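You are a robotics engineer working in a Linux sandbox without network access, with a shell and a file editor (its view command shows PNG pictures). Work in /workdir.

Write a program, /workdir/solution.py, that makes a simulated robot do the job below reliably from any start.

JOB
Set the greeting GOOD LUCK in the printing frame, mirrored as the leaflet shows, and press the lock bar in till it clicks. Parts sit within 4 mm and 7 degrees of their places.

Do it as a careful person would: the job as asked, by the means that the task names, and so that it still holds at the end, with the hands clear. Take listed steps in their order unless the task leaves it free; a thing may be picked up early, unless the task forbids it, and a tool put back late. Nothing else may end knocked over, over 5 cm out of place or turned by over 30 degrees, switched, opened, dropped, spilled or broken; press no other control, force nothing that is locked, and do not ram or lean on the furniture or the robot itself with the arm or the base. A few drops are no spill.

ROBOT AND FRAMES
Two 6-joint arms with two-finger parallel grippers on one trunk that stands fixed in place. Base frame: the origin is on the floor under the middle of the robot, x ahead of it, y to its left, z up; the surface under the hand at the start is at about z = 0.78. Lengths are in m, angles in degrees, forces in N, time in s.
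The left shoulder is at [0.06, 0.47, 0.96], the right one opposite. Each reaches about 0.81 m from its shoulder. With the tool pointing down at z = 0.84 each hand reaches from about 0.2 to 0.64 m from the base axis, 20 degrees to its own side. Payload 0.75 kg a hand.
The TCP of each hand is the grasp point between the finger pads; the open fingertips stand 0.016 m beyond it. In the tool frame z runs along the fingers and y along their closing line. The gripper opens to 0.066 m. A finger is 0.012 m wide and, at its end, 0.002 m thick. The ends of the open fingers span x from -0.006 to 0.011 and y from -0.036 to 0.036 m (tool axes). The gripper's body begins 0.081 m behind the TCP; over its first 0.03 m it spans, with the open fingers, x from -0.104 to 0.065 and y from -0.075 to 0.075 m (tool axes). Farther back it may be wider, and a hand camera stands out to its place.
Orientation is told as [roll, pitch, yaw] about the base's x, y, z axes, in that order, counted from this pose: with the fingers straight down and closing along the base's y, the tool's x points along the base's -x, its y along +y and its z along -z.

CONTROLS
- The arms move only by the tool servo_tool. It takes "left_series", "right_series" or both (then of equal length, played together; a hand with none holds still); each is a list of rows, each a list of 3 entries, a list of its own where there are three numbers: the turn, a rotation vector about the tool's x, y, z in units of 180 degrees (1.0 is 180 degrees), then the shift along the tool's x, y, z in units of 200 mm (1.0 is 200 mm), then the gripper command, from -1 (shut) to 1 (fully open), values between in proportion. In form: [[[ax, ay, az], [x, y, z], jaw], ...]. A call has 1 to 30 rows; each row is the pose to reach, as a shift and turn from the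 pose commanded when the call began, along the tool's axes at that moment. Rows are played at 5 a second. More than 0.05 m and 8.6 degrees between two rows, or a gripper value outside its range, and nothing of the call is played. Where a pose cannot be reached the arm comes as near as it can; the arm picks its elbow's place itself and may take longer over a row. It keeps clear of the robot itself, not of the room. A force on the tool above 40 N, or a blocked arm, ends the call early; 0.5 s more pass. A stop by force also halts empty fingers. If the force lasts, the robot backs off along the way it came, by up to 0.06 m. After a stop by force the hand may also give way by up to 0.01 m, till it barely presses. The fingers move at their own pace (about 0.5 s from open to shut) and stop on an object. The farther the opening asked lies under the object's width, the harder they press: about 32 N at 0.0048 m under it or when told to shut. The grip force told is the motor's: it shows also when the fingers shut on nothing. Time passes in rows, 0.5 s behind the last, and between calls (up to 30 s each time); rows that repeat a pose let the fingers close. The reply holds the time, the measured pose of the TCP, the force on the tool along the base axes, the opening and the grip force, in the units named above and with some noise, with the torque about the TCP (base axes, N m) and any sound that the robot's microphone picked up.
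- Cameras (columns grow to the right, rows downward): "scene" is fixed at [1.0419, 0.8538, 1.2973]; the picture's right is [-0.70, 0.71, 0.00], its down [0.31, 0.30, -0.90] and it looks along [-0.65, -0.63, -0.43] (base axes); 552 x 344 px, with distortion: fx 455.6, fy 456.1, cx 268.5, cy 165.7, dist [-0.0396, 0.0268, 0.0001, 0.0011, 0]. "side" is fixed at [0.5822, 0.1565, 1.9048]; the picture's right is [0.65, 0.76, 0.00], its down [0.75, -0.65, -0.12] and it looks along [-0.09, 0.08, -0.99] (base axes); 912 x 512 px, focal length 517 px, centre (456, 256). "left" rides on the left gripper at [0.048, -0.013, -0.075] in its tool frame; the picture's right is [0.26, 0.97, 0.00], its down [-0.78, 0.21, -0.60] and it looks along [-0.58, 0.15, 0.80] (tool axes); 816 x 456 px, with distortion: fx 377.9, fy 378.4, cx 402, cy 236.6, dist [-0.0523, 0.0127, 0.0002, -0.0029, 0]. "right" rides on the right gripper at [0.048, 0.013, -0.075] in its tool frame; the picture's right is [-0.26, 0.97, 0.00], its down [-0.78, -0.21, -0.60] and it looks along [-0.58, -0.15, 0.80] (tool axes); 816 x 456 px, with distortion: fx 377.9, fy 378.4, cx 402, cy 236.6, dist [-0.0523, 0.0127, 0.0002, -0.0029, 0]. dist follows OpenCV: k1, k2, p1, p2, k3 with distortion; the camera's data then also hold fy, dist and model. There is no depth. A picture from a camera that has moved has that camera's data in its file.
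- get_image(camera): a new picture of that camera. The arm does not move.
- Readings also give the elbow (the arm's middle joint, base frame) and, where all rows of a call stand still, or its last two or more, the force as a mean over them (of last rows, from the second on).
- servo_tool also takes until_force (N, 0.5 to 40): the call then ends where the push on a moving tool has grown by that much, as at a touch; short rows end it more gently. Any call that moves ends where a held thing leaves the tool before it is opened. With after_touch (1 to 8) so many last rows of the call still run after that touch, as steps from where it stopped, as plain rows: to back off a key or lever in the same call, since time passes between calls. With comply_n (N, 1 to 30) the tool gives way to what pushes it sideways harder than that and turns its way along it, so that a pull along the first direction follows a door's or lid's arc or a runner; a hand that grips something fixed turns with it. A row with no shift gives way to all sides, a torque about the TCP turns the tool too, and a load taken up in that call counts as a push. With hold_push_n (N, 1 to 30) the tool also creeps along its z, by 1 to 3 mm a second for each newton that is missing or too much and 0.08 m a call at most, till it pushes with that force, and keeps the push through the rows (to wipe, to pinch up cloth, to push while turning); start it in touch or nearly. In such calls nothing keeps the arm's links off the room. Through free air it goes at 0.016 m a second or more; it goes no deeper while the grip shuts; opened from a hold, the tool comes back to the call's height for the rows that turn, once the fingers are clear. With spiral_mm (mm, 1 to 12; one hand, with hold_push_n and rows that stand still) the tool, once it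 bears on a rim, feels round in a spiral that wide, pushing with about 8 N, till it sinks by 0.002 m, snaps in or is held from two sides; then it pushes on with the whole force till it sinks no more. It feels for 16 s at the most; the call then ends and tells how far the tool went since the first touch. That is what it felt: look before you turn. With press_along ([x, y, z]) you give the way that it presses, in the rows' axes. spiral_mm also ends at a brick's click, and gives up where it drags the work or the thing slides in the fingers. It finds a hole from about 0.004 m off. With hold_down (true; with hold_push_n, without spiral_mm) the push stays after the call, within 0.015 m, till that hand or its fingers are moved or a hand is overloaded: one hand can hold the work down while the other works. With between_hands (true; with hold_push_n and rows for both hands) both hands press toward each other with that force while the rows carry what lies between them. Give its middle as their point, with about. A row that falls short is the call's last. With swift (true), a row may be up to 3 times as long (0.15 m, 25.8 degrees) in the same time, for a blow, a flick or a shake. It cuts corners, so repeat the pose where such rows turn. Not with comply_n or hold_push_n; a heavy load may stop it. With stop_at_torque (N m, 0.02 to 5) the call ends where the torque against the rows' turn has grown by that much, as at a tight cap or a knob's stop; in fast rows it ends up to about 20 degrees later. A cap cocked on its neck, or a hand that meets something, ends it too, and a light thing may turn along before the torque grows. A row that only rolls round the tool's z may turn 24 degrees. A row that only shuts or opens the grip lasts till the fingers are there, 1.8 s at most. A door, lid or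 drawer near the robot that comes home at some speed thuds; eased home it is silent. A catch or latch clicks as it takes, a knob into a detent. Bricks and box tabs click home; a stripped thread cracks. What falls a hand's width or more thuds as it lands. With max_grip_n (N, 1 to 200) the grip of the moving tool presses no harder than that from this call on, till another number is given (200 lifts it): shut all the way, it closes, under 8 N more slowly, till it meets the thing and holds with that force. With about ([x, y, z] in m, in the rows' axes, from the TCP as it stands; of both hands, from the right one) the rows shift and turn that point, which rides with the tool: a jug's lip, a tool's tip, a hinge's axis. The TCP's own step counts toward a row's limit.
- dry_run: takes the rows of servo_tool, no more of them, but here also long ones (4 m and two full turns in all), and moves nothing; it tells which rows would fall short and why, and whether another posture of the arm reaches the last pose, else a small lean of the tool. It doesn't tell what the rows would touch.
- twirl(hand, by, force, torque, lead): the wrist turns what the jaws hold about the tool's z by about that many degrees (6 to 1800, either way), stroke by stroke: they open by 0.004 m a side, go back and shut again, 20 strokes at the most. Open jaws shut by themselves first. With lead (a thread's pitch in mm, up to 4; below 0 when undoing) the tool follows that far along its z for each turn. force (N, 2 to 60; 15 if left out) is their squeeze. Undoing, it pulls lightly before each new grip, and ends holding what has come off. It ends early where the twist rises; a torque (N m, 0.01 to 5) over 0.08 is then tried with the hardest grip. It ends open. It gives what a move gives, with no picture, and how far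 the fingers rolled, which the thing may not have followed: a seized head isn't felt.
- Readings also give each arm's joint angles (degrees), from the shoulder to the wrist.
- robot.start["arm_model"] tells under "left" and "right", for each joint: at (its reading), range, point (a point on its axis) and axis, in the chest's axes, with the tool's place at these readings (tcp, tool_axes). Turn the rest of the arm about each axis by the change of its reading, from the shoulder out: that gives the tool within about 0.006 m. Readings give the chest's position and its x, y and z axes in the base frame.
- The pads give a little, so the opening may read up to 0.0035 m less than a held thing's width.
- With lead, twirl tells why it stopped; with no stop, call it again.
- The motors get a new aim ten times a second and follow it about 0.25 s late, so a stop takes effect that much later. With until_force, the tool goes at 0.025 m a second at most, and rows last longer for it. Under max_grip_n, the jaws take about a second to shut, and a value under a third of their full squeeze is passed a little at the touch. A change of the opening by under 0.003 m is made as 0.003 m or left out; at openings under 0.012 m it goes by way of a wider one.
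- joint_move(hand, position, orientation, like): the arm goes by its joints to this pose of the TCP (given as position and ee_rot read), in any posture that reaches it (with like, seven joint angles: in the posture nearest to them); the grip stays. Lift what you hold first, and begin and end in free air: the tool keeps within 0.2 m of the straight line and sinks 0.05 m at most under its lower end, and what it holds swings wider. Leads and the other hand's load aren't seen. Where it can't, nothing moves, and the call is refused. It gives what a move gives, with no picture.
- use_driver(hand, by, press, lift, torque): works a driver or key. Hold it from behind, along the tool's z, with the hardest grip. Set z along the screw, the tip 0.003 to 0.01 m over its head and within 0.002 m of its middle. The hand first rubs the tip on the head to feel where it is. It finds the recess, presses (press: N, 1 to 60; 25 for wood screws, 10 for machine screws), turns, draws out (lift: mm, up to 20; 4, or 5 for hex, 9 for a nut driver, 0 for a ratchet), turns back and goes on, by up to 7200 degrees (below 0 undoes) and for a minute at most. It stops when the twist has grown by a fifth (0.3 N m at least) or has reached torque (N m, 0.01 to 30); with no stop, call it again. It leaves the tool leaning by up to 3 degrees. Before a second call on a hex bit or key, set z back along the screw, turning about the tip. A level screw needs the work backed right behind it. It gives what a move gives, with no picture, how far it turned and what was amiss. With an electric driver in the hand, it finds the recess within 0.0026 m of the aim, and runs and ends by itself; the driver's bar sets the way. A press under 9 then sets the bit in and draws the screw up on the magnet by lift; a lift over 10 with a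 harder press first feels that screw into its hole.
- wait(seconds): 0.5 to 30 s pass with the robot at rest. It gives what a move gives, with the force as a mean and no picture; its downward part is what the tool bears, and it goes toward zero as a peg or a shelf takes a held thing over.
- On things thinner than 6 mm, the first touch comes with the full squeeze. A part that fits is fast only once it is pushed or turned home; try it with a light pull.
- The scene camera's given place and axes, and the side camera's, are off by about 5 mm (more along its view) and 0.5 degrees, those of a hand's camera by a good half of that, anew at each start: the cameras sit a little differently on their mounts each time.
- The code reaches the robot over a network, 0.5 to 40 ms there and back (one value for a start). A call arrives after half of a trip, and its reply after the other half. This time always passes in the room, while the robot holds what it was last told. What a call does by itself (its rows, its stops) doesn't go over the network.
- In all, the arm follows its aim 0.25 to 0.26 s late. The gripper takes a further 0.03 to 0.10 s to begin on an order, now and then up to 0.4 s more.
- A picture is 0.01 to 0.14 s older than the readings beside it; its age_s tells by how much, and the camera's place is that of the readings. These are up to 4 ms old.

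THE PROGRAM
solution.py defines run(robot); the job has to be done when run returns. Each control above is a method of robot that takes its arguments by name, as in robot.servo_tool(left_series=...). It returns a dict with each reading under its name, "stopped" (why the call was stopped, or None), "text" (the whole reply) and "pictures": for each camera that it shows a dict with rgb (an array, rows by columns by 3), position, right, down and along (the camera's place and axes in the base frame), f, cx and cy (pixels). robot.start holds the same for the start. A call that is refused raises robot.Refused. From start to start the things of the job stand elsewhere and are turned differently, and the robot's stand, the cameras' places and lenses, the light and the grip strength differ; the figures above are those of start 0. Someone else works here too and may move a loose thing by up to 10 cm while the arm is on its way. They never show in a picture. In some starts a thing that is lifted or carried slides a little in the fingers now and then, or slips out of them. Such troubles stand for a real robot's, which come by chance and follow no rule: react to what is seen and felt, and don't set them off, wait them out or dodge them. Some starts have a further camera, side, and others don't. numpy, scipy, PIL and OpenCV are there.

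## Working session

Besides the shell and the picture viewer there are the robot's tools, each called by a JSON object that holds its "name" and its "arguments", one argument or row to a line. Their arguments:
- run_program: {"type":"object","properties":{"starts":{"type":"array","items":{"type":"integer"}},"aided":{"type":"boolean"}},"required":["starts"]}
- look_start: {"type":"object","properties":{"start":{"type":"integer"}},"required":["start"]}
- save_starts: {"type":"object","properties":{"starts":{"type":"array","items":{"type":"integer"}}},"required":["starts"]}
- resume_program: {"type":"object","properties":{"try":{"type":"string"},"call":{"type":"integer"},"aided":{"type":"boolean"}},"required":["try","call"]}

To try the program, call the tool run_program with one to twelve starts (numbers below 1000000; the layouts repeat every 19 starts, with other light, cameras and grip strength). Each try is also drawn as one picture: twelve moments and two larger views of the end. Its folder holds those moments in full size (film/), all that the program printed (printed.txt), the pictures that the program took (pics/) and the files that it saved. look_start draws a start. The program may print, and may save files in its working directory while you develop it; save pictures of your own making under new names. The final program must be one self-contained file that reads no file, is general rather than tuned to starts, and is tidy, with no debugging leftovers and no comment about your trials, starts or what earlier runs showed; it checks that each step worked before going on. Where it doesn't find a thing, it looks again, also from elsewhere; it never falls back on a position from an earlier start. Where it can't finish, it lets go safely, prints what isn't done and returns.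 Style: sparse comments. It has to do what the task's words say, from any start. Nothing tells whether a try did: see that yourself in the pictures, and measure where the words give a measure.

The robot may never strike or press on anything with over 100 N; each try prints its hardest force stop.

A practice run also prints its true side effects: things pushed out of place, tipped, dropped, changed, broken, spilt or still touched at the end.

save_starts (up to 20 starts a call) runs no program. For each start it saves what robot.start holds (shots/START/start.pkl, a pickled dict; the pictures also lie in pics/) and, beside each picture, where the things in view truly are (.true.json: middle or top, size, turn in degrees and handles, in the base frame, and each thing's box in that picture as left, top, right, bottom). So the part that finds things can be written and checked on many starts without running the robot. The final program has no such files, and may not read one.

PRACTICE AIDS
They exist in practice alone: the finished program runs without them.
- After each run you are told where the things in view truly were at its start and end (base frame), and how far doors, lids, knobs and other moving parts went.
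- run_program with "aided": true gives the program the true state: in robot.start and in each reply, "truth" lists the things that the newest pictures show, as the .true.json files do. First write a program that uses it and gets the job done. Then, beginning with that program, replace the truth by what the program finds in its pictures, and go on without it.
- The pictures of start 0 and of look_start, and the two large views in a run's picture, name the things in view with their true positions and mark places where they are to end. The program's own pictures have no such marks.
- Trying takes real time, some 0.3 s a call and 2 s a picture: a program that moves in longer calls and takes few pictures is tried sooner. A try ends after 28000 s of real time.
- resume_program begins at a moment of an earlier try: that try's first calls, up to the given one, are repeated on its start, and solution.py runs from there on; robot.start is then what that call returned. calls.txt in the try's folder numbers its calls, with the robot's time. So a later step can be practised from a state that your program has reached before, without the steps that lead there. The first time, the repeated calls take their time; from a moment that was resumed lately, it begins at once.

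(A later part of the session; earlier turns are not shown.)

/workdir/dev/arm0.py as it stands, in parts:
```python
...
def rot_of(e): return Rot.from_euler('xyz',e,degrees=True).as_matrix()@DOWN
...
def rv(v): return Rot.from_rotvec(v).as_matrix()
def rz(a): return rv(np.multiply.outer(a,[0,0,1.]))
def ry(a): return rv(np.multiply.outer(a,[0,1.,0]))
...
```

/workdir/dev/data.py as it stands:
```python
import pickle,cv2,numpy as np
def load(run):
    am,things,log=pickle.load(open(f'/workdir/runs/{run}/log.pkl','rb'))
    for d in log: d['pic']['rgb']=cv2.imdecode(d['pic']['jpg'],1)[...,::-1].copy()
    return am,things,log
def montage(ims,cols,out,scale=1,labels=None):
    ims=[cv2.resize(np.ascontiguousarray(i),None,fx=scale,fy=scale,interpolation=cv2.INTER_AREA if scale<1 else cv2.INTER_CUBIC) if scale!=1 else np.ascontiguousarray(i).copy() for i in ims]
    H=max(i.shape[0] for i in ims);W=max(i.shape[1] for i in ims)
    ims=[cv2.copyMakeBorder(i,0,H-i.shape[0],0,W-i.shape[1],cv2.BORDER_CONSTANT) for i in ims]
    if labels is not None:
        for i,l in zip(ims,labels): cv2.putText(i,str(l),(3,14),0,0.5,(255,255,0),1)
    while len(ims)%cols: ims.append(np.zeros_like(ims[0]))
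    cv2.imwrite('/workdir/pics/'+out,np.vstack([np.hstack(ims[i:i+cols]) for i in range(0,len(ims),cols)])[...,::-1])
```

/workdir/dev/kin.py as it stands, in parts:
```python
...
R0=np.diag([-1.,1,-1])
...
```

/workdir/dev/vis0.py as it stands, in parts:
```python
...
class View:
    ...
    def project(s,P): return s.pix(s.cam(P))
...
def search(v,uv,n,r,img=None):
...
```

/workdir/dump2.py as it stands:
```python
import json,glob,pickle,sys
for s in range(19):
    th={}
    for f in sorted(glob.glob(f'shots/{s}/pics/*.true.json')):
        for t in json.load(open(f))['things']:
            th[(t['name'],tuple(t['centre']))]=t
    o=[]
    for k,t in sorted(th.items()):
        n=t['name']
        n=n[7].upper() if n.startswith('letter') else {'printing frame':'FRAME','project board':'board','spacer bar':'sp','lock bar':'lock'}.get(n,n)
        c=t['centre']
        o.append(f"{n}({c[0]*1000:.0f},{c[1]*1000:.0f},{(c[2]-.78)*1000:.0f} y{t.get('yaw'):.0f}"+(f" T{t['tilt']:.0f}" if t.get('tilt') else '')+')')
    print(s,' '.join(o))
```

View /workdir/pics/m.png

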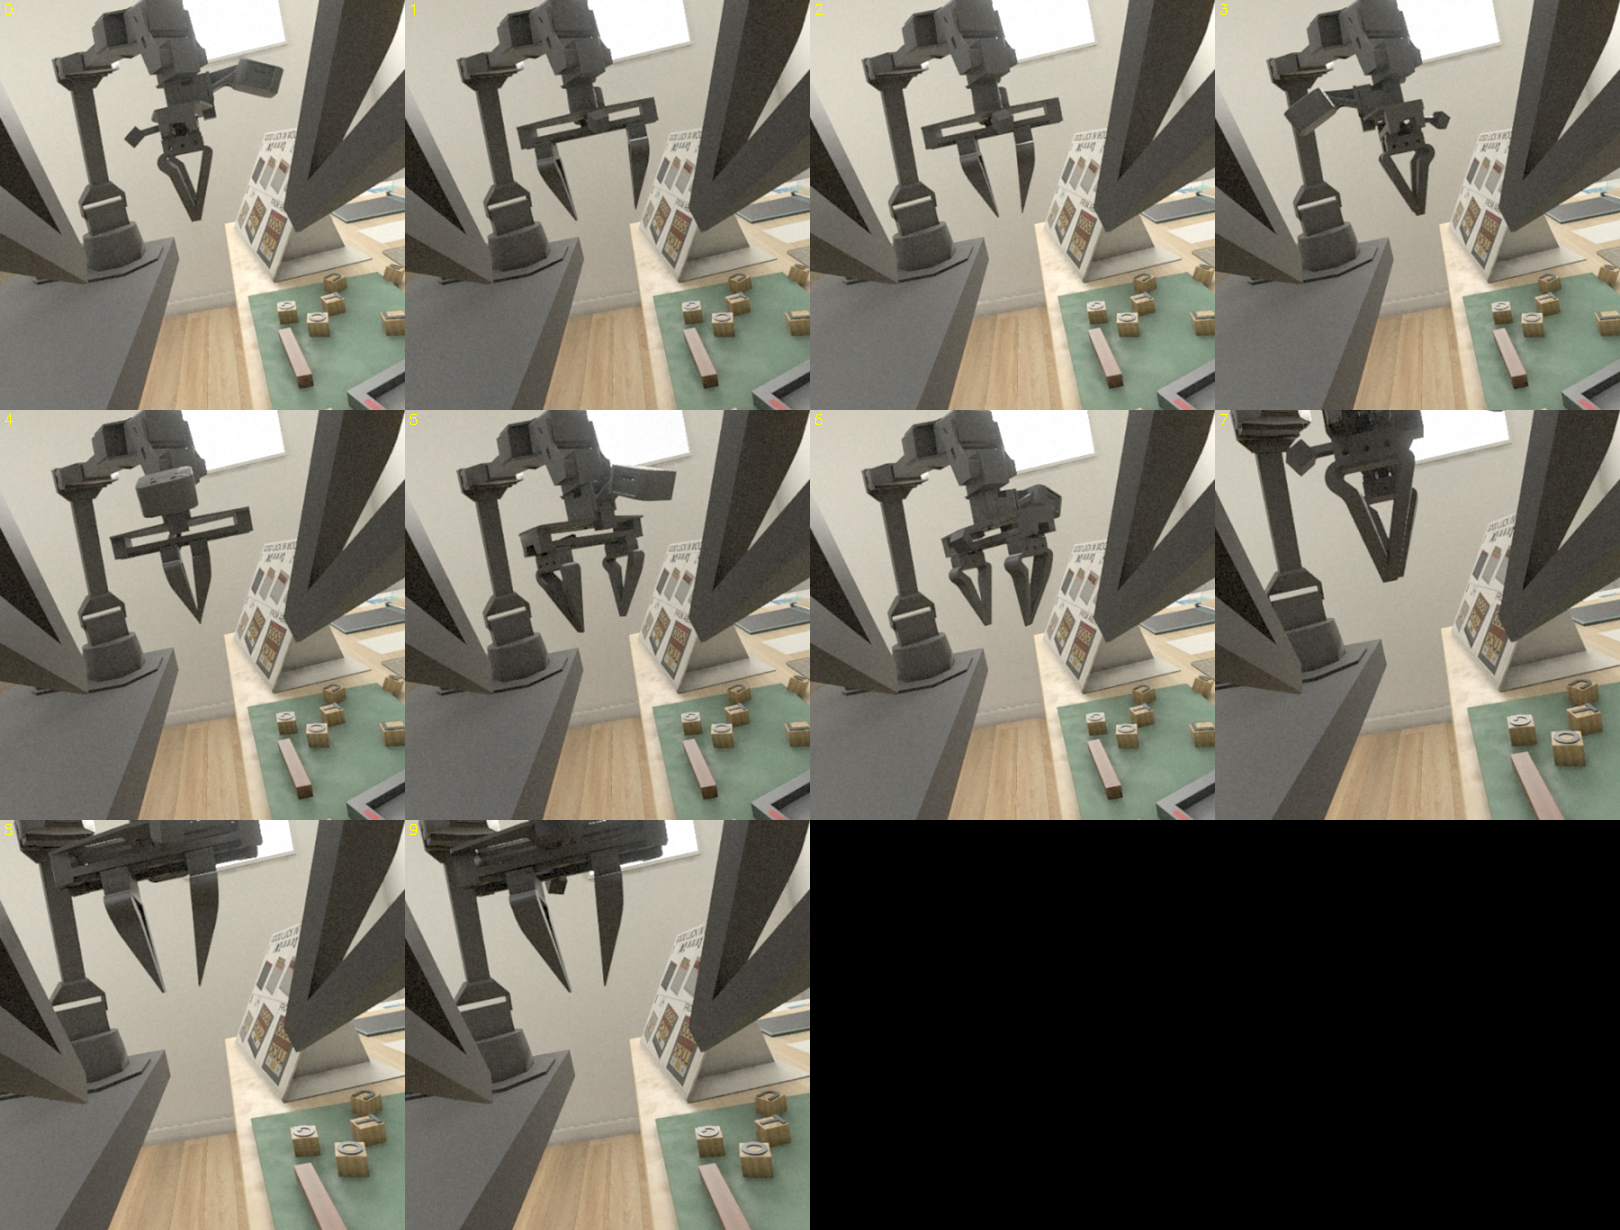

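```bash
cd /workdir; sed -i "s/{t.get('yaw'):.0f}/{t.get('yaw',0) or 0:.0f}/" dump2.py; python3 dump2.py
```

```text
0 card offcut(566,137,3 y0) C(344,232,21 y72) D(486,24,11 y0 T90) G(265,-238,21 y112) K(277,-111,21 y-147) L(278,80,21 y-152) O(266,6,21 y129) O(364,-151,21 y165) P(415,-213,21 y-88) Q(287,153,21 y-98) T(351,153,21 y-83) U(366,117,21 y-89) lock(462,-92,17 y178 T90) FRAME(382,0,17 y-90) board(347,0,4 y-90) sp(473,104,8 y93 T90)
1 card offcut(616,137,3 y0) C(311,69,21 y-16) D(486,-282,11 y-75 T90) G(518,-166,17 y122 T24) K(314,-89,21 y-42) L(327,278,10 y64 T90) O(313,10,21 y-39) O(380,215,21 y51) P(465,-213,21 y-88) Q(337,153,21 y-98) T(401,153,21 y-83) U(449,149,21 y67) lock(422,-96,18 y-1 T90) FRAME(432,0,17 y-90) board(397,0,4 y-90) sp(355,112,17 y-3)
2 card offcut(666,187,3 y0) C(563,253,17 y134 T24) D(463,-132,21 y86) G(583,-124,13 y103 T90) K(373,-14,21 y-71) L(496,122,21 y-101) O(412,147,21 y-107) O(538,112,21 y107) P(508,-177,21 y-88) Q(382,190,21 y-98) T(446,190,21 y-83) U(470,251,21 y120) lock(433,-177,18 y168 T90) FRAME(475,-8,17 y113) board(441,37,4 y-90) sp(369,99,17 y-88)
3 card offcut(666,187,3 y0) C(492,247,21 y-146) D(376,-20,21 y-116) G(556,-56,21 y6) K(384,-143,21 y168) L(318,164,10 y143 T90) O(342,-139,21 y102) O(383,240,21 y-124) P(516,-182,21 y-89) Q(395,187,21 y-99) T(459,185,21 y-84) U(586,26,12 y-9 T90) lock(433,-187,18 y166 T90) FRAME(487,32,17 y-91) board(452,33,4 y-91) sp(381,96,17 y-89)
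4 card offcut(566,237,3 y0) C(258,142,21 y25) D(262,-148,21 y-32) G(330,-156,21 y40) K(366,-78,21 y-115) L(260,264,21 y92) O(350,-2,21 y65) O(390,290,21 y28) P(410,-125,21 y-92) Q(307,249,21 y-102) T(370,244,21 y-87) U(436,30,21 y-37) lock(304,91,18 y96 T90) FRAME(460,135,17 y-18) board(356,92,4 y-94) sp(300,196,17 y-25)
5 card offcut(666,87,3 y0) C(580,174,13 y-109 T90) D(572,60,16 y-119 T30) G(585,-277,13 y-80 T90) K(516,39,21 y85) L(440,196,21 y94) O(402,-270,21 y-119) O(477,60,21 y-175) P(515,-263,21 y-88) Q(387,103,21 y-98) T(451,103,21 y-83) U(540,115,21 y121) lock(346,-123,18 y-111 T90) FRAME(511,-89,17 y-48) board(447,-50,4 y-90) sp(387,-9,17 y70)
6 card offcut(616,187,3 y0) C(359,292,21 y-22) D(468,124,21 y24) G(474,-222,11 y148 T90) K(472,-102,21 y148) L(298,260,21 y71) O(305,-37,21 y75) O(408,272,21 y115) P(463,-155,21 y-88) Q(337,212,21 y-98) T(401,212,21 y-83) U(421,151,21 y103) lock(319,-195,17 y139 T80) FRAME(413,21,17 y5) board(396,59,4 y-90) sp(330,138,17 y-68)
7 C(335,302,21 y-62) D(451,-34,21 y91) G(367,-55,21 y110) K(293,-141,21 y53) L(254,280,21 y-5) O(439,156,21 y-159) O(452,-96,21 y-90) P(419,-156,21 y-88) Q(289,209,21 y-98) T(353,209,21 y-83) U(256,166,21 y75) lock(290,47,18 y89 T90) palette tile(600,-295,3 y-93) FRAME(385,56,17 y-90) board(350,56,4 y-90) sp(458,250,17 y98)
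8 card offcut(616,37,3 y0) C(477,-204,21 y-153) D(380,-1,21 y-155) G(414,-148,21 y132) K(353,-367,15 y-164 T24) L(420,-53,21 y-3) O(435,107,21 y88) O(522,-335,15 y91 T23) P(465,-313,21 y-88) Q(337,53,21 y-98) T(401,53,21 y-83) U(431,-204,21 y-50) lock(296,-217,18 y-76 T90) FRAME(513,-57,16 y-82 T5) board(397,-100,4 y-90) sp(341,-271,17 y-92)
9 card offcut(566,237,3 y0) C(257,303,21 y-75) D(379,-50,21 y-168) G(380,-157,21 y174) K(355,-108,21 y-38) L(422,196,21 y-47) O(360,159,21 y144) O(375,336,21 y153) P(431,-121,21 y-86) Q(292,241,21 y-96) T(356,243,21 y-81) U(486,194,12 y162 T86) lock(286,26,20 y-91) FRAME(407,50,17 y-76) board(356,90,4 y-88) sp(279,161,17 y12)
10 card offcut(566,187,3 y0) C(456,228,21 y22) D(485,172,11 y-43 T90) G(265,-142,21 y-11) K(483,-97,12 y152 T90) L(411,194,21 y-8) O(367,-48,21 y-73) O(480,-206,11 y150 T90) P(415,-163,21 y-88) Q(287,203,21 y-98) T(351,203,21 y-83) U(360,54,21 y83) lock(323,-75,18 y101 T90) FRAME(465,59,16 y102 T5) board(347,50,4 y-90) sp(272,269,17 y-175)
11 C(384,317,21 y69) D(365,-85,21 y10) G(364,-4,21 y-130) K(455,-63,21 y-27) L(323,331,21 y170) O(311,291,21 y104) O(362,-149,21 y152) P(413,-126,21 y-89) Q(294,243,21 y-99) T(358,242,21 y-84) U(331,184,21 y172) lock(273,-162,18 y113 T85) paper towel(620,-104,4 y0) FRAME(434,119,17 y56) board(350,89,4 y-91) sp(279,152,17 y-89)
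12 card offcut(616,187,3 y0) C(485,162,21 y-9) D(307,-6,21 y6) G(401,-43,21 y137) K(502,-99,21 y58) L(432,282,21 y3) O(341,-58,21 y-162) O(347,-175,21 y-32) P(467,-161,21 y-87) Q(333,203,21 y-97) T(397,204,21 y-82) U(292,225,21 y-97) lock(512,72,16 y-118 T77) FRAME(409,54,17 y-89) board(396,51,4 y-89) sp(396,144,17 y-7)
13 card offcut(566,187,3 y0) C(244,267,21 y96) D(263,-174,21 y-72) G(308,-155,21 y24) K(421,150,21 y-91) L(305,292,21 y-96) O(477,-86,13 y59 T90) O(489,132,13 y-85 T86) P(411,-171,21 y-89) Q(290,198,21 y-99) T(354,196,21 y-84) U(485,263,13 y101 T90) lock(278,-15,18 y-118 T90) FRAME(382,43,17 y-91) board(347,43,4 y-91) sp(317,134,17 y13)
14 C(478,101,11 y-86 T90) D(391,-161,21 y-26) G(450,-172,21 y-175) K(253,-268,21 y112) L(386,171,21 y165) O(255,-224,21 y-89) O(327,37,21 y112) P(416,-280,21 y-87) Q(279,82,21 y-97) T(343,84,21 y-82) U(444,198,15 y-114 T29) lock(326,-295,18 y108 T90) paper towel(620,-254,4 y0) FRAME(378,-68,17 y-89) board(343,-69,4 y-89) sp(275,-36,17 y87)
15 card offcut(616,187,3 y0) C(388,88,21 y-22) D(534,-195,13 y101 T90) G(453,-82,21 y-52) K(511,-122,21 y116) L(431,244,21 y122) O(307,-200,21 y7) O(506,131,21 y-60) P(473,-174,21 y-87) Q(340,190,21 y-97) T(404,191,21 y-82) U(336,66,21 y-108) lock(478,201,18 y167 T90) FRAME(502,28,17 y92) board(402,38,4 y-89) sp(302,222,17 y91)
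16 card offcut(616,187,3 y0) C(303,137,21 y180) D(344,-25,21 y29) G(466,151,21 y-41) K(338,37,21 y114) L(297,289,21 y-37) O(486,-71,21 y35) O(518,143,17 y-47 T24) P(459,-167,21 y-89) Q(338,201,21 y-99) T(402,200,21 y-84) U(537,251,13 y60 T89) lock(533,-168,11 y-99) FRAME(482,32,17 y-91) board(395,47,4 y-91) sp(387,-21,17 y-96)
17 C(490,98,21 y-104) D(427,53,21 y1) G(304,-208,21 y-78) K(512,48,18 y140 T25) L(473,142,21 y-173) O(481,-148,21 y-155) O(518,189,11 y89 T90) P(468,-272,21 y-87) Q(332,91,21 y-97) T(396,93,21 y-82) U(367,29,21 y51) lock(401,-186,18 y37 T90) paper towel(670,-254,4 y0) FRAME(430,-59,17 y-89) board(395,-60,4 y-89) sp(322,0,17 y-87)
18 ink pad lid(590,318,20 y73) C(326,344,21 y-5) D(374,192,21 y-5) G(269,-97,21 y-49) K(254,-44,21 y-59) L(485,279,13 y-79 T90) O(401,266,21 y58) O(452,-12,21 y16) P(415,-113,21 y-88) Q(287,253,21 y-98) T(351,253,21 y-83) U(415,313,21 y-86) lock(339,-164,16 y81 T91) FRAME(396,89,17 y173) board(347,100,4 y-90) sp(268,170,17 y79)
```

```bash
cd /workdir/dev; cat > hand1.py <<'E'
import pickle,cv2,numpy as np
from data import *
log=pickle.load(open('../runs/007_start2/log.pkl','rb'))
print(type(log),len(log))
if isinstance(log,tuple): log=log[-1]
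ph=[d for d in log if 'pic' in d]
ims=[]
for i,d in enumerate(ph):
    r=d['r'];p=d['pic']
    print(i,d['tag'],d['hand'],r['left_position'],r['left_ee_rot'],r['left_width'],np.round(p['position'],3))
    ims.append(cv2.imdecode(p['jpg'],1)[...,::-1])
g=lambda im:(255*(im/255.)**.6).astype(np.uint8)
montage([g(ims[7][0:200,230:480]),g(ims[8][0:200,230:480]),g(ims[0][20:240,290:540]),g(ims[3][20:240,240:490])],2,'m.png',3)
E
python3 hand1.py; head -c 1500 ../runs/007_start2/calls.txt; ls ../runs/007_start2 ../runs/007_start2/pics | head -30
```

```text
<class 'tuple'> 3
0 hand left [0.3005, 0.1187, 0.9974] [0.7, 0.4, -0.2] 0.0659 [ 0.331 -0.257  1.063]
1 hand left [0.3009, 0.1189, 0.9975] [0.2, -0.5, 89.8] 0.0659 [ 0.331 -0.257  1.063]
2 hand left [0.3004, 0.1188, 0.9976] [0.3, -0.4, 89.8] 0.026 [ 0.331 -0.257  1.063]
3 hand left [0.3009, 0.1198, 0.9983] [-0.5, -0.1, -169.7] 0.026 [ 0.33  -0.258  1.063]
4 hand left [0.3007, 0.1193, 0.9987] [-0.1, 0.4, -89.8] 0.0 [ 0.33  -0.258  1.063]
5 hand left [0.3007, 0.1195, 0.9989] [0.2, 0.3, -45.0] 0.0659 [ 0.33  -0.258  1.064]
6 hand left [0.2998, 0.1191, 0.999] [0.4, 0.0, 44.8] 0.0659 [ 0.33  -0.258  1.064]
7 finger left [0.3002, 0.1195, 0.9991] [0.3, 0.2, 0.5] 0.0659 [ 0.329 -0.139  0.998]
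8 finger left [0.3, 0.1195, 0.9989] [0.3, -0.3, 89.8] 0.026 [ 0.33  -0.139  0.998]
9 finger left [0.3005, 0.1199, 0.999] [-0.1, 0.3, -89.7] 0.026 [ 0.33  -0.139  0.998]
1 1.0 s joint_move
2 3.4 s joint_move
3 4.2 s joint_move
4 5.3 s servo_tool
5 5.3 s get_image
6 7.2 s joint_move
7 8.4 s servo_tool
8 8.4 s get_image
9 9.2 s joint_move
10 10.5 s servo_tool
11 10.6 s get_image
12 14.7 s joint_move
13 15.8 s servo_tool
14 15.8 s get_image
15 17.6 s joint_move
16 19.0 s servo_tool
17 19.0 s get_image
18 20.4 s joint_move
19 21.9 s servo_tool
20 21.9 s get_image
21 23.9 s joint_move
22 25.0 s servo_tool
23 25.0 s get_image
24 26.1 s joint_move
25 27.4 s joint_move
26 28.6 s servo_tool
27 28.6 s get_image
28 30.5 s joint_move
29 31.9 s servo_tool
30 31.9 s get_image
31 35.0 s joint_move
32 36.1 s servo_tool
33 36.1 s get_image
34 37.5 s servo_tool
35 39.5 s joint_move
36 41.0 s joint_move
37 43.1 s servo_tool
38 44.2 s servo_tool
39 45.2 s servo_tool
40 47.5 s servo_tool
41 49.2 s servo_tool
42 50.2 s servo_tool
43 51.1 s servo_tool
44 52.7 s servo_tool
45 53.6 s servo_tool
46 55.8 s servo_tool
47 57.8 s wait
48 59.5 s joint_move
49 62.0 s servo_tool
50 63.1 s servo_tool
51 64.2 s servo_tool
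52 66.6 s servo_tool
53 68.5 s servo_tool
54 70.3 s servo_tool
55 71.4 s servo_tool
56 73.3 s servo_tool
57 74.5 s servo_tool
58 76.8 s servo_tool
59 78.9 s wait
60 80.1 s joint_move
61 82.2 s servo_tool
62 83.5 s servo_tool
63 84.5 s servo_tool
64 86.6 s servo_tool
65 88.4 s servo_tool
66 89.7 s servo_tool
67 90.7 s servo_tool
68 92.4 s servo_tool
69 93.3 s servo_tool
70 95.5 s servo_tool
71 97.5 s wait
72 100.3 s joint_move
73 102.7 s servo_tool
74 104.2 s ../runs/007_start2:
calls.txt
film
film.png
log.pkl
pics
printed.txt
solution.py

../runs/007_start2/pics:
000_left.json
000_left.png
000_right.json
000_right.png
000_scene.json
000_scene.png
000_side.json
000_side.png
006_right.json
006_right.png
009_right.json
009_right.png
013_right.json
013_right.png
017_right.json
017_right.png
020_right.json
020_right.png
024_right.json
024_right.png
```

View /workdir/pics/m.png

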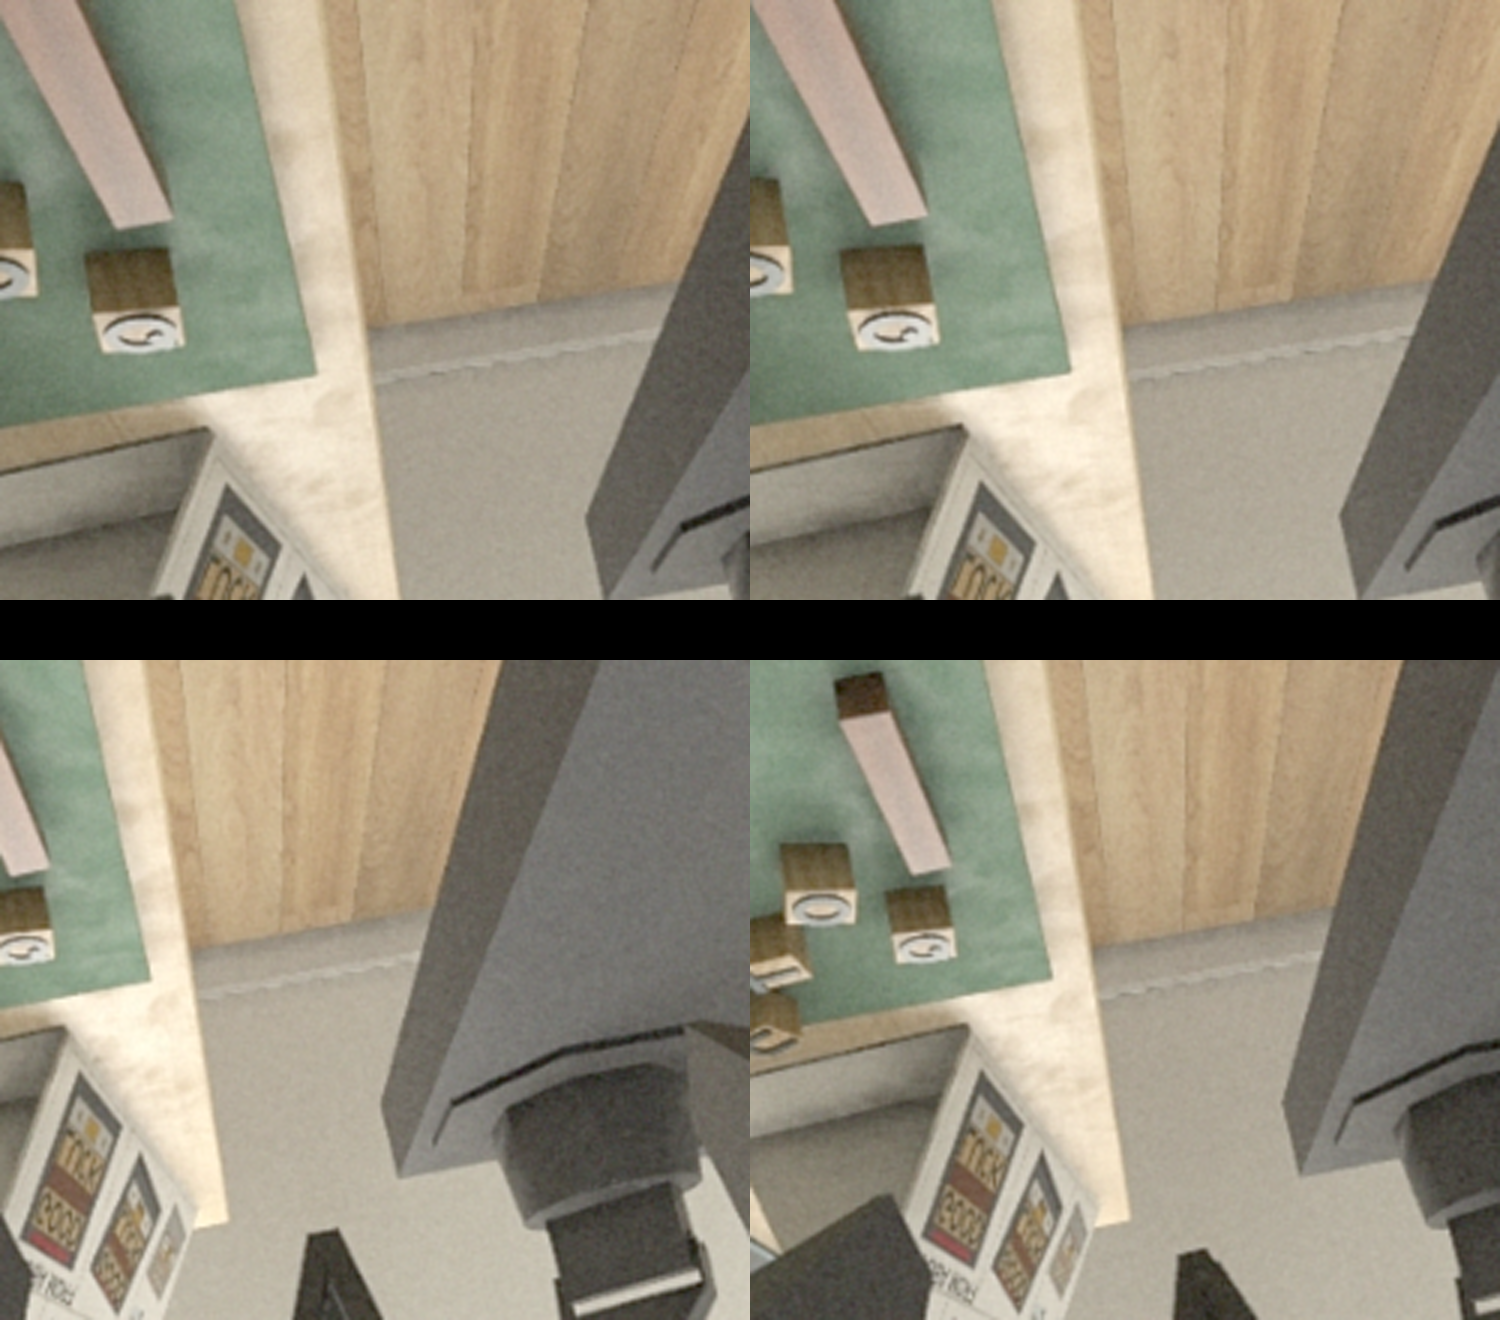

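```bash
cd /workdir/dev; cat > hand1.py <<'E'
import pickle,cv2,numpy as np
from data import *
from arm0 import rot_of
from vis0 import View
log=pickle.load(open('../runs/007_start2/log.pkl','rb'))[-1]
ph=[d for d in log if 'pic' in d]
def rect(i,ax,off,lo,hi,zlo,zhi,s,grid):
    d=ph[i];p=d['pic'];p['rgb']=cv2.imdecode(p['jpg'],1)[...,::-1].copy();v=View(p,'right',0)
    R=rot_of(d['r']['left_ee_rot']);t=np.array(d['r']['left_position'])
    a,z=np.meshgrid(np.arange(lo,hi,1/s),np.arange(zlo,zhi,1/s))
    P=np.zeros(a.shape+(3,));P[...,ax]=a;P[...,1-ax]=off;P[...,2]=z
    uv=v.project(P/1000@R.T+t).astype(np.float32)
    im=cv2.remap(p['rgb'],uv[...,0],uv[...,1],cv2.INTER_CUBIC);im=(255*(im/255.)**.6).astype(np.uint8)
    for x in range(lo//grid*grid+grid,hi,grid):
        for y in range(zlo//grid*grid+grid,zhi,grid): cv2.circle(im,(int((x-lo)*s),int((y-zlo)*s)),1,(255,0,0),-1)
        cv2.putText(im,str(x),(int((x-lo)*s)-10,im.shape[0]-4),0,.35,(0,0,255),1)
    for y in range(zlo//grid*grid+grid,zhi,grid): cv2.putText(im,str(y),(0,int((y-zlo)*s)+4),0,.35,(0,0,255),1)
    return im
montage([rect(0,0,0,-160,120,-260,30,2.4,20),rect(3,0,0,-160,120,-260,30,2.4,20),rect(7,0,-36,-60,60,-90,40,5.5,10),rect(8,1,0,-60,60,-90,40,5.5,10)],2,'m.png',1)
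E
python3 hand1.py
```

```text
(no output)
```

View /workdir/pics/m.png

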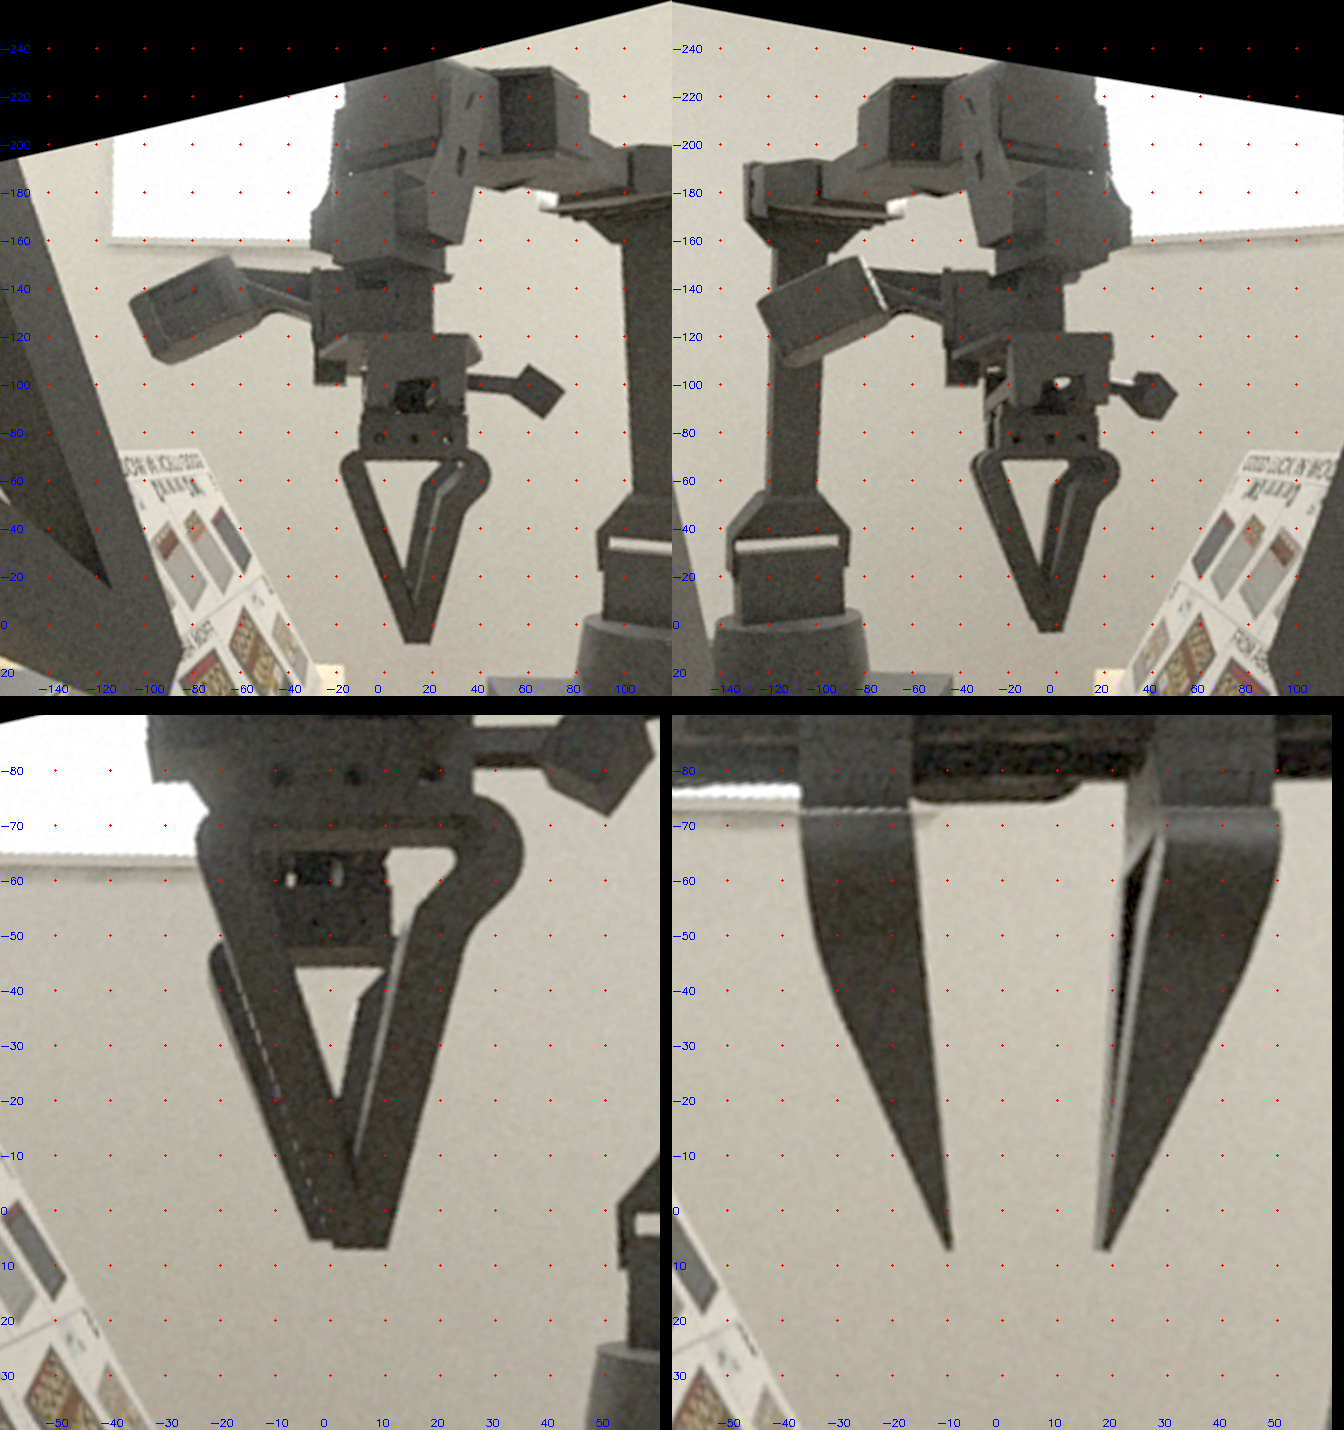

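```bash
cd /workdir/dev; cat > hand2.py <<'E'
import pickle,cv2,numpy as np
from data import *
from vis0 import View
ims=[]
for run in('006_start4','006_start9'):
    am,th,log=load(run)
    J=[d for d in log if d['tag']=='jaw']
    print([(d['hand'],d['r'][d['hand']+'_width']) for d in J])
    for d in J:
        if run=='006_start4': ims.append((255*(d['pic']['rgb']/255.)**.55).astype(np.uint8))
montage(ims[:6],2,'m.png',1)
E
python3 hand2.py
```

```text
[('left', 0.053), ('left', 0.04), ('left', 0.026), ('left', 0.013), ('left', 0.0), ('left', 0.0657), ('right', 0.053), ('right', 0.04), ('right', 0.026), ('right', 0.013), ('right', 0.0), ('right', 0.0657)]
[('left', 0.0531), ('left', 0.04), ('left', 0.026), ('left', 0.013), ('left', 0.0), ('left', 0.0659), ('right', 0.0531), ('right', 0.04), ('right', 0.026), ('right', 0.013), ('right', 0.0), ('right', 0.0659)]
```

View /workdir/pics/m.png

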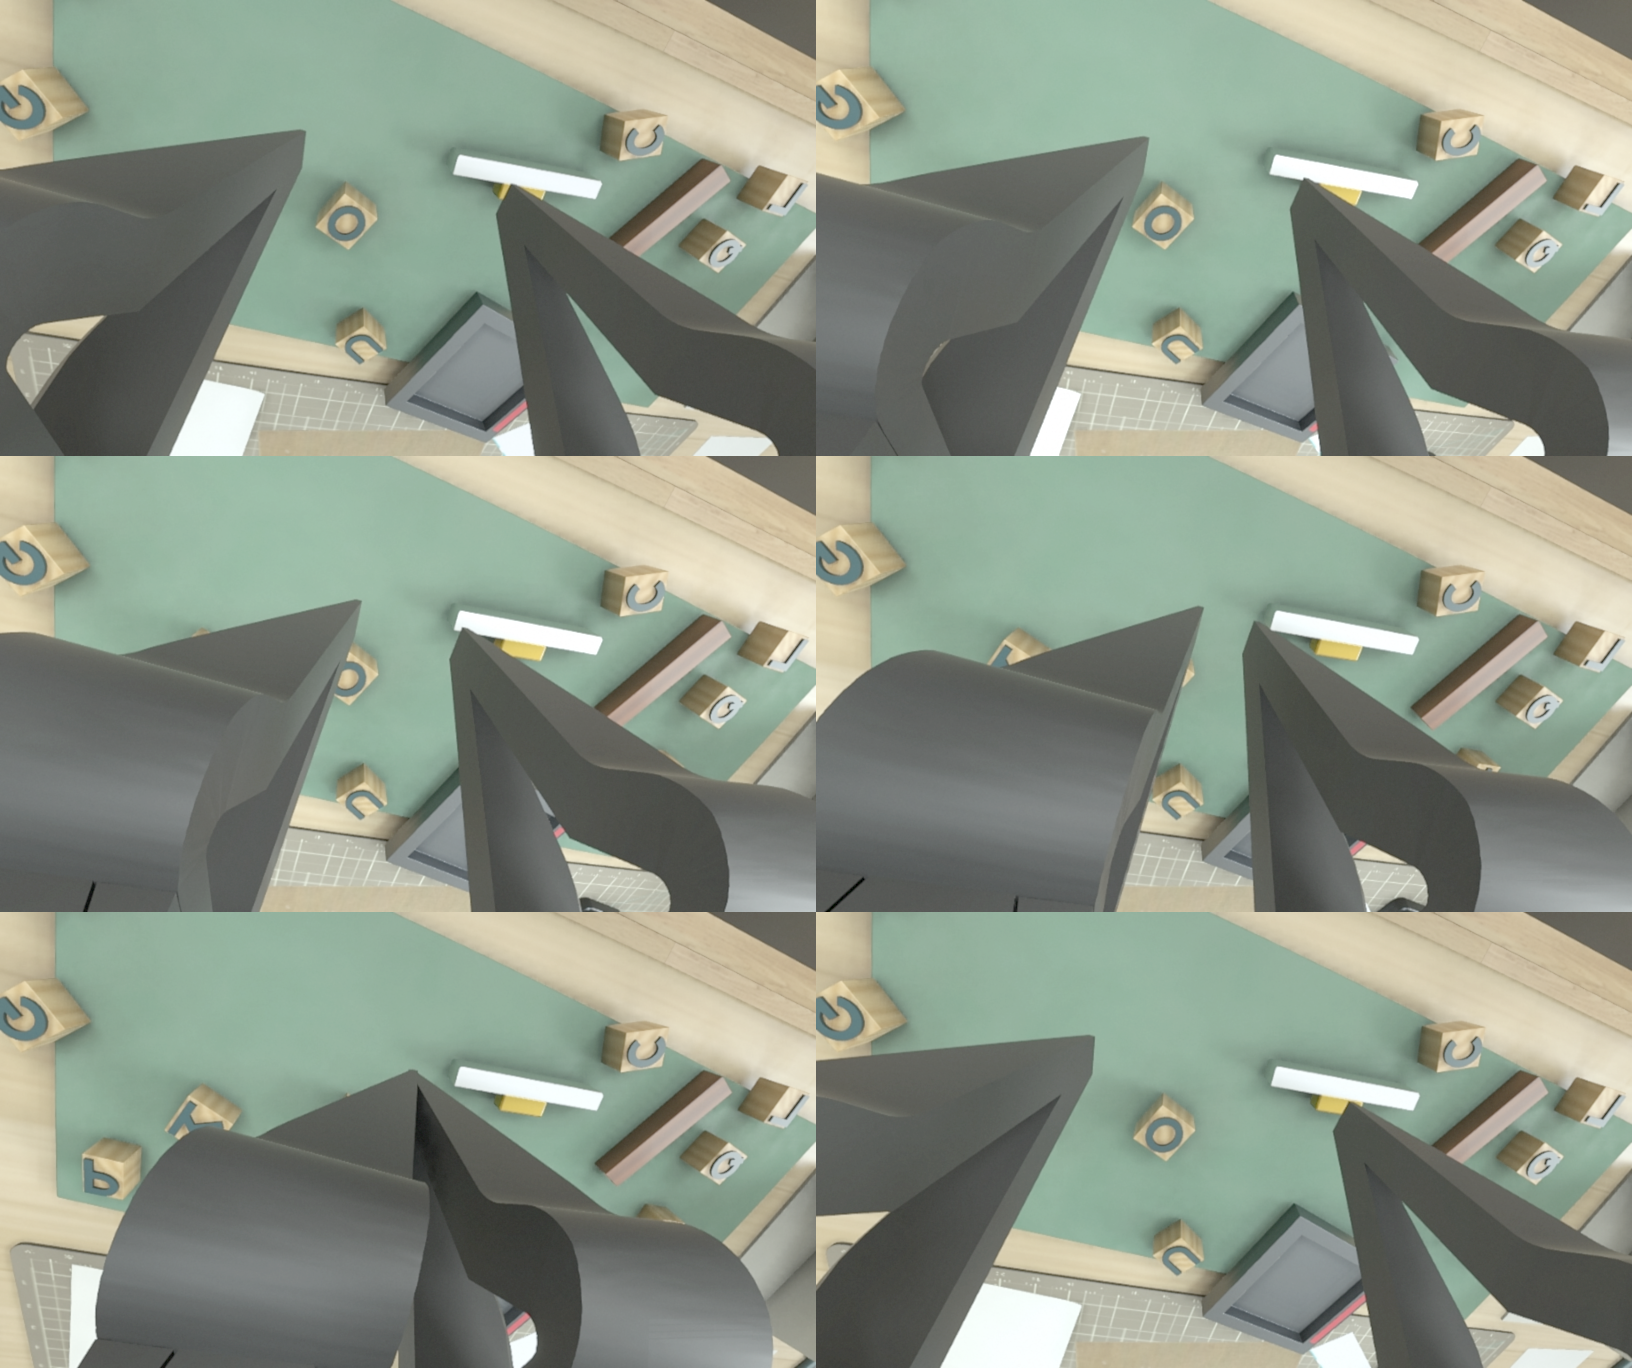

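```bash
cd /workdir/dev; cat > fr1.py <<'E'
import pickle,numpy as np
from arm0 import *
np.set_printoptions(precision=3,suppress=True,linewidth=200)
def grav(q):
    F=rz(q[0])@ry(q[1]+q[2]);R=F@rz(q[3])@ry(q[4])@rz(q[5]);H=rz(q[0])
    up=(H@ry(q[1]+A1))[:,2];fo=F[:,2];tz=R[:,2];tx=R[:,0]
    ax=[np.array([0,0,1.]),H[:,1],H[:,1],F[:,2],(F@rz(q[3]))[:,1],tz]
    g=np.array([0,0,-1.])
    return np.array([[np.cross(v,g)@a for v in(up,fo,tz,tx)] for a in ax])
for run in('2','3','24'):
    log=pickle.load(open(f'../runs/007_start{run}/log.pkl','rb'))[-1]
    for hand in('left','right'):
        L=[d for d in log if d['hand']==hand and d['tag'] not in('jm','grip','hand','finger') and 'qt' in d and np.allclose(d['qe'],d['qc'])]
        if run=='2' and hand=='left': print({d['tag'] for d in log},len(L))
        if len(L)<10: continue
        for j in range(6):
            A=[];y=[]
            for d in L:
                m=d['q'][j]-d['q0'][j]
                if abs(m)<np.radians(.4): continue
                G=grav(d['q'])[j];s=np.sign(m)
                w={1:[1,.5,.12,0],2:[0,1,.25,0]}.get(j,[0,0,1,0])
                g=G@w
                A.append([1,g,s,s*abs(g)] if j in(1,2) else [1,g,s] if j in(3,4) else [1,s]);y.append(np.degrees(d['qc'][j]-d['q'][j]))
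            if len(y)<5: continue
            A=np.array(A);y=np.array(y);x=np.linalg.solve(A.T@A+1e-3*np.eye(A.shape[1]),A.T@y)
            print(run,hand,j+1,len(y),x,'rms %.3f'%np.std(y-A@x),'g',A[:,1].min().round(2),A[:,1].max().round(2))
E
python3 fr1.py
```

```text
{'line', 'wait', 'finger', 'grip', 'jm', 'hand'} 20
2 left 1 8 [-0.025  0.162] rms 0.056 g -1.0 1.0
2 left 2 12 [-0.012 -0.946  0.271  0.559] rms 0.117 g 0.7 1.33
2 left 3 14 [-0.136 -0.443  0.52  -0.128] rms 0.257 g 0.77 1.0
2 left 5 19 [0.034 4.49  0.11 ] rms 0.186 g -0.01 0.0
2 left 6 11 [-0.059  0.108] rms 0.262 g -1.0 1.0
2 right 1 6 [0.06 0.06] rms 0.033 g 1.0 1.0
2 right 2 11 [-0.243 -0.858  0.271  0.535] rms 0.084 g 0.71 1.29
2 right 3 14 [ 0.358 -0.804  0.286  0.216] rms 0.142 g 0.83 0.99
2 right 5 16 [-0.064  7.313  0.24 ] rms 0.181 g -0.01 0.0
2 right 6 7 [-0.111  0.214] rms 0.087 g -1.0 1.0
3 left 1 7 [0.017 0.169] rms 0.086 g -1.0 1.0
3 left 2 15 [ 0.013 -1.079  0.071  0.681] rms 0.099 g 0.71 1.33
3 left 3 14 [-0.63   0.271 -0.381  0.966] rms 0.206 g 0.76 1.0
3 left 5 18 [-0.098  5.154  0.22 ] rms 0.200 g -0.01 0.0
3 left 6 8 [0.035 0.207] rms 0.107 g -1.0 1.0
3 right 1 6 [0.086 0.086] rms 0.028 g 1.0 1.0
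3 right 2 12 [-0.261 -0.82   0.219  0.483] rms 0.103 g 0.71 1.29
3 right 3 17 [ 0.341 -0.746  0.401 -0.031] rms 0.163 g 0.84 0.99
3 right 5 16 [-0.084  9.19   0.177] rms 0.220 g -0.01 0.0
3 right 6 8 [0.009 0.103] rms 0.130 g -1.0 1.0
24 left 1 8 [0.083 0.171] rms 0.098 g -1.0 1.0
24 left 2 15 [ 0.273 -1.294 -0.024  0.7  ] rms 0.227 g 0.7 1.33
24 left 3 16 [-2.084  1.827  1.223 -0.875] rms 0.473 g 0.76 1.0
24 left 5 19 [-0.046  4.008  0.097] rms 0.356 g -0.01 0.0
24 left 6 11 [-0.013  0.104] rms 0.263 g -1.0 1.0
24 right 1 6 [0.086 0.086] rms 0.108 g 1.0 1.0
24 right 2 13 [ 0.172 -1.143  0.572  0.221] rms 0.121 g 0.71 1.29
24 right 3 18 [-0.152 -0.22  -0.589  1.143] rms 0.259 g 0.85 0.99
24 right 5 20 [-0.119  4.481  0.17 ] rms 0.187 g -0.01 0.0
24 right 6 9 [0.047 0.148] rms 0.199 g -1.0 1.0
```

```bash
cd /workdir/dev; cat > hand3.py <<'E'
import pickle,cv2,numpy as np
from data import *
from arm0 import rot_of,rv
from vis0 import View,search
from scipy.optimize import least_squares
np.set_printoptions(precision=2,suppress=True,linewidth=200)
V=[]
for k,run in enumerate(('006_start4','006_start9')):
    am,th,log=load(run)
    for d in log:
        if d['tag']=='jaw':
            h=d['hand'];v=View(d['pic'],h,d['r'][h+'_width']);R=rot_of(d['r'][h+'_ee_rot']);t=np.array(d['r'][h+'_position'])
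            v.R0=R.T@v.R;v.t0=R.T@(v.t-t);v.k=2*k+(h=='right');V.append(v)
            if d['r'][h+'_width']>.06: print(v.t0*1000,v.R0.T.round(3).ravel())
# tip: xb,xf,z,thick ; at z=-24: xb1,xf1,yin1,yout1, y0
x0=np.r_[-5,5,16,1.5,-18,16,3.3,19,0,np.zeros(24)]
def edges(x,w):
    xb,xf,z,th,xb1,xf1,yi,yo,y0=x[:9];E=[]
    for s in(-1,1):
        Y=lambda y:s*(w*500+y0+y)
        E+=[([xf,Y(th),z],[xf1,Y(yo),-24],.05,.6),([xb,Y(0),z],[xb1,Y(yi),-24],.08,1.1),([xb,Y(0),z],[xf,Y(0),z],.2,.8)]
    P=np.array([np.array(a)+f*(np.array(b)-a) for a,b,lo,hi in E for f in np.linspace(lo,hi,12)])/1000
    T=np.array([np.array(b)-a for a,b,lo,hi in E for f in range(12)]);return P,T/np.linalg.norm(T,axis=1)[:,None]
def setv(v,x):
    m=x[9+6*v.k:15+6*v.k];v.t=v.t0+m[:3]/1000;v.R=rv(np.radians(m[3:]))@v.R0
x=x0.copy();V=[v for v in V if v.width>.02]
for r,sg in((30,8),(20,4),(10,2),(5,1),(3,.5),(2,.3)):
    M=[]
    for v in V:
        setv(v,x);P,T=edges(x,v.width);uv=v.project(P);t=v.project(P+1e-4*T)-uv;n=np.c_[-t[:,1],t[:,0]]/np.linalg.norm(t,axis=1)[:,None]
        d,g=search(v,uv,n,r,v.lin**2.2 if r<5 else None);M.append((uv+d[:,None]*n,n))
    def f(x):
        o=[]
        for v,(m,n) in zip(V,M):
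            setv(v,x);e=((v.project(edges(x,v.width)[0])-m)*n).sum(1);o.append(np.sign(e)*np.sqrt(np.log1p((e/sg)**2)))
        return np.r_[np.concatenate(o),x[9:]/np.tile([2,2,2,.25,.25,.25],4),(x[:9]-x0[:9])/3]
    x=least_squares(f,x).x;print(r,x[:9],np.median(np.abs(f(x)))*sg)
print(x[9:].reshape(4,6))
ims=[]
for v in (V[2],V[7],V[11],V[14]):
    setv(v,x);im=(255*(v.rgb/255.)**.55).astype(np.uint8).copy()
    for u in v.project(edges(x,v.width)[0]): cv2.circle(im,tuple(u.round().astype(int)),1,(255,0,0),-1)
    ims.append(im)
montage(ims,2,'m.png')
E
OMP_NUM_THREADS=1 python3 hand3.py
```

```text
[ 47.36 -12.62 -74.14] [ 0.25  0.97  0.   -0.78  0.2  -0.6  -0.58  0.15  0.8 ]
[ 48.43  12.97 -75.57] [-0.26  0.97 -0.   -0.78 -0.21 -0.6  -0.58 -0.15  0.8 ]
[ 48.3  -13.41 -73.94] [ 0.26  0.97  0.   -0.78  0.21 -0.6  -0.58  0.15  0.8 ]
[ 48.31  12.48 -75.65] [-0.26  0.97  0.   -0.78 -0.21 -0.6  -0.58 -0.15  0.8 ]
30 [ -2.34   8.1   13.67   2.03 -15.97  15.52   3.87  18.36   0.13] 0.6951141120268226
20 [ -1.93   8.04  13.47   2.05 -15.34  15.34   3.72  18.65   0.  ] 0.36982665487312744
10 [ -1.79   7.96  13.22   2.4  -15.08  15.35   3.67  18.69  -0.07] 0.2368303847459507
5 [ -1.7    7.96  13.11   2.53 -15.1   15.33   3.71  18.79  -0.1 ] 0.1862951371242193
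3 [ -1.69   8.03  13.15   2.6  -15.34  15.34   3.82  19.05  -0.17] 0.16050448324661024
2 [ -1.67   8.04  13.1    2.59 -15.38  15.31   3.84  19.15  -0.17] 0.1536109095224185
[[-1.04 -1.15  0.94 -0.38 -0.18 -0.63]
 [-3.2   2.13  3.81  0.25  0.02 -0.24]
 [-0.46 -0.81 -3.34 -0.14 -0.01  0.28]
 [ 1.01 -3.24  0.41  0.3   0.16 -0.02]]
```

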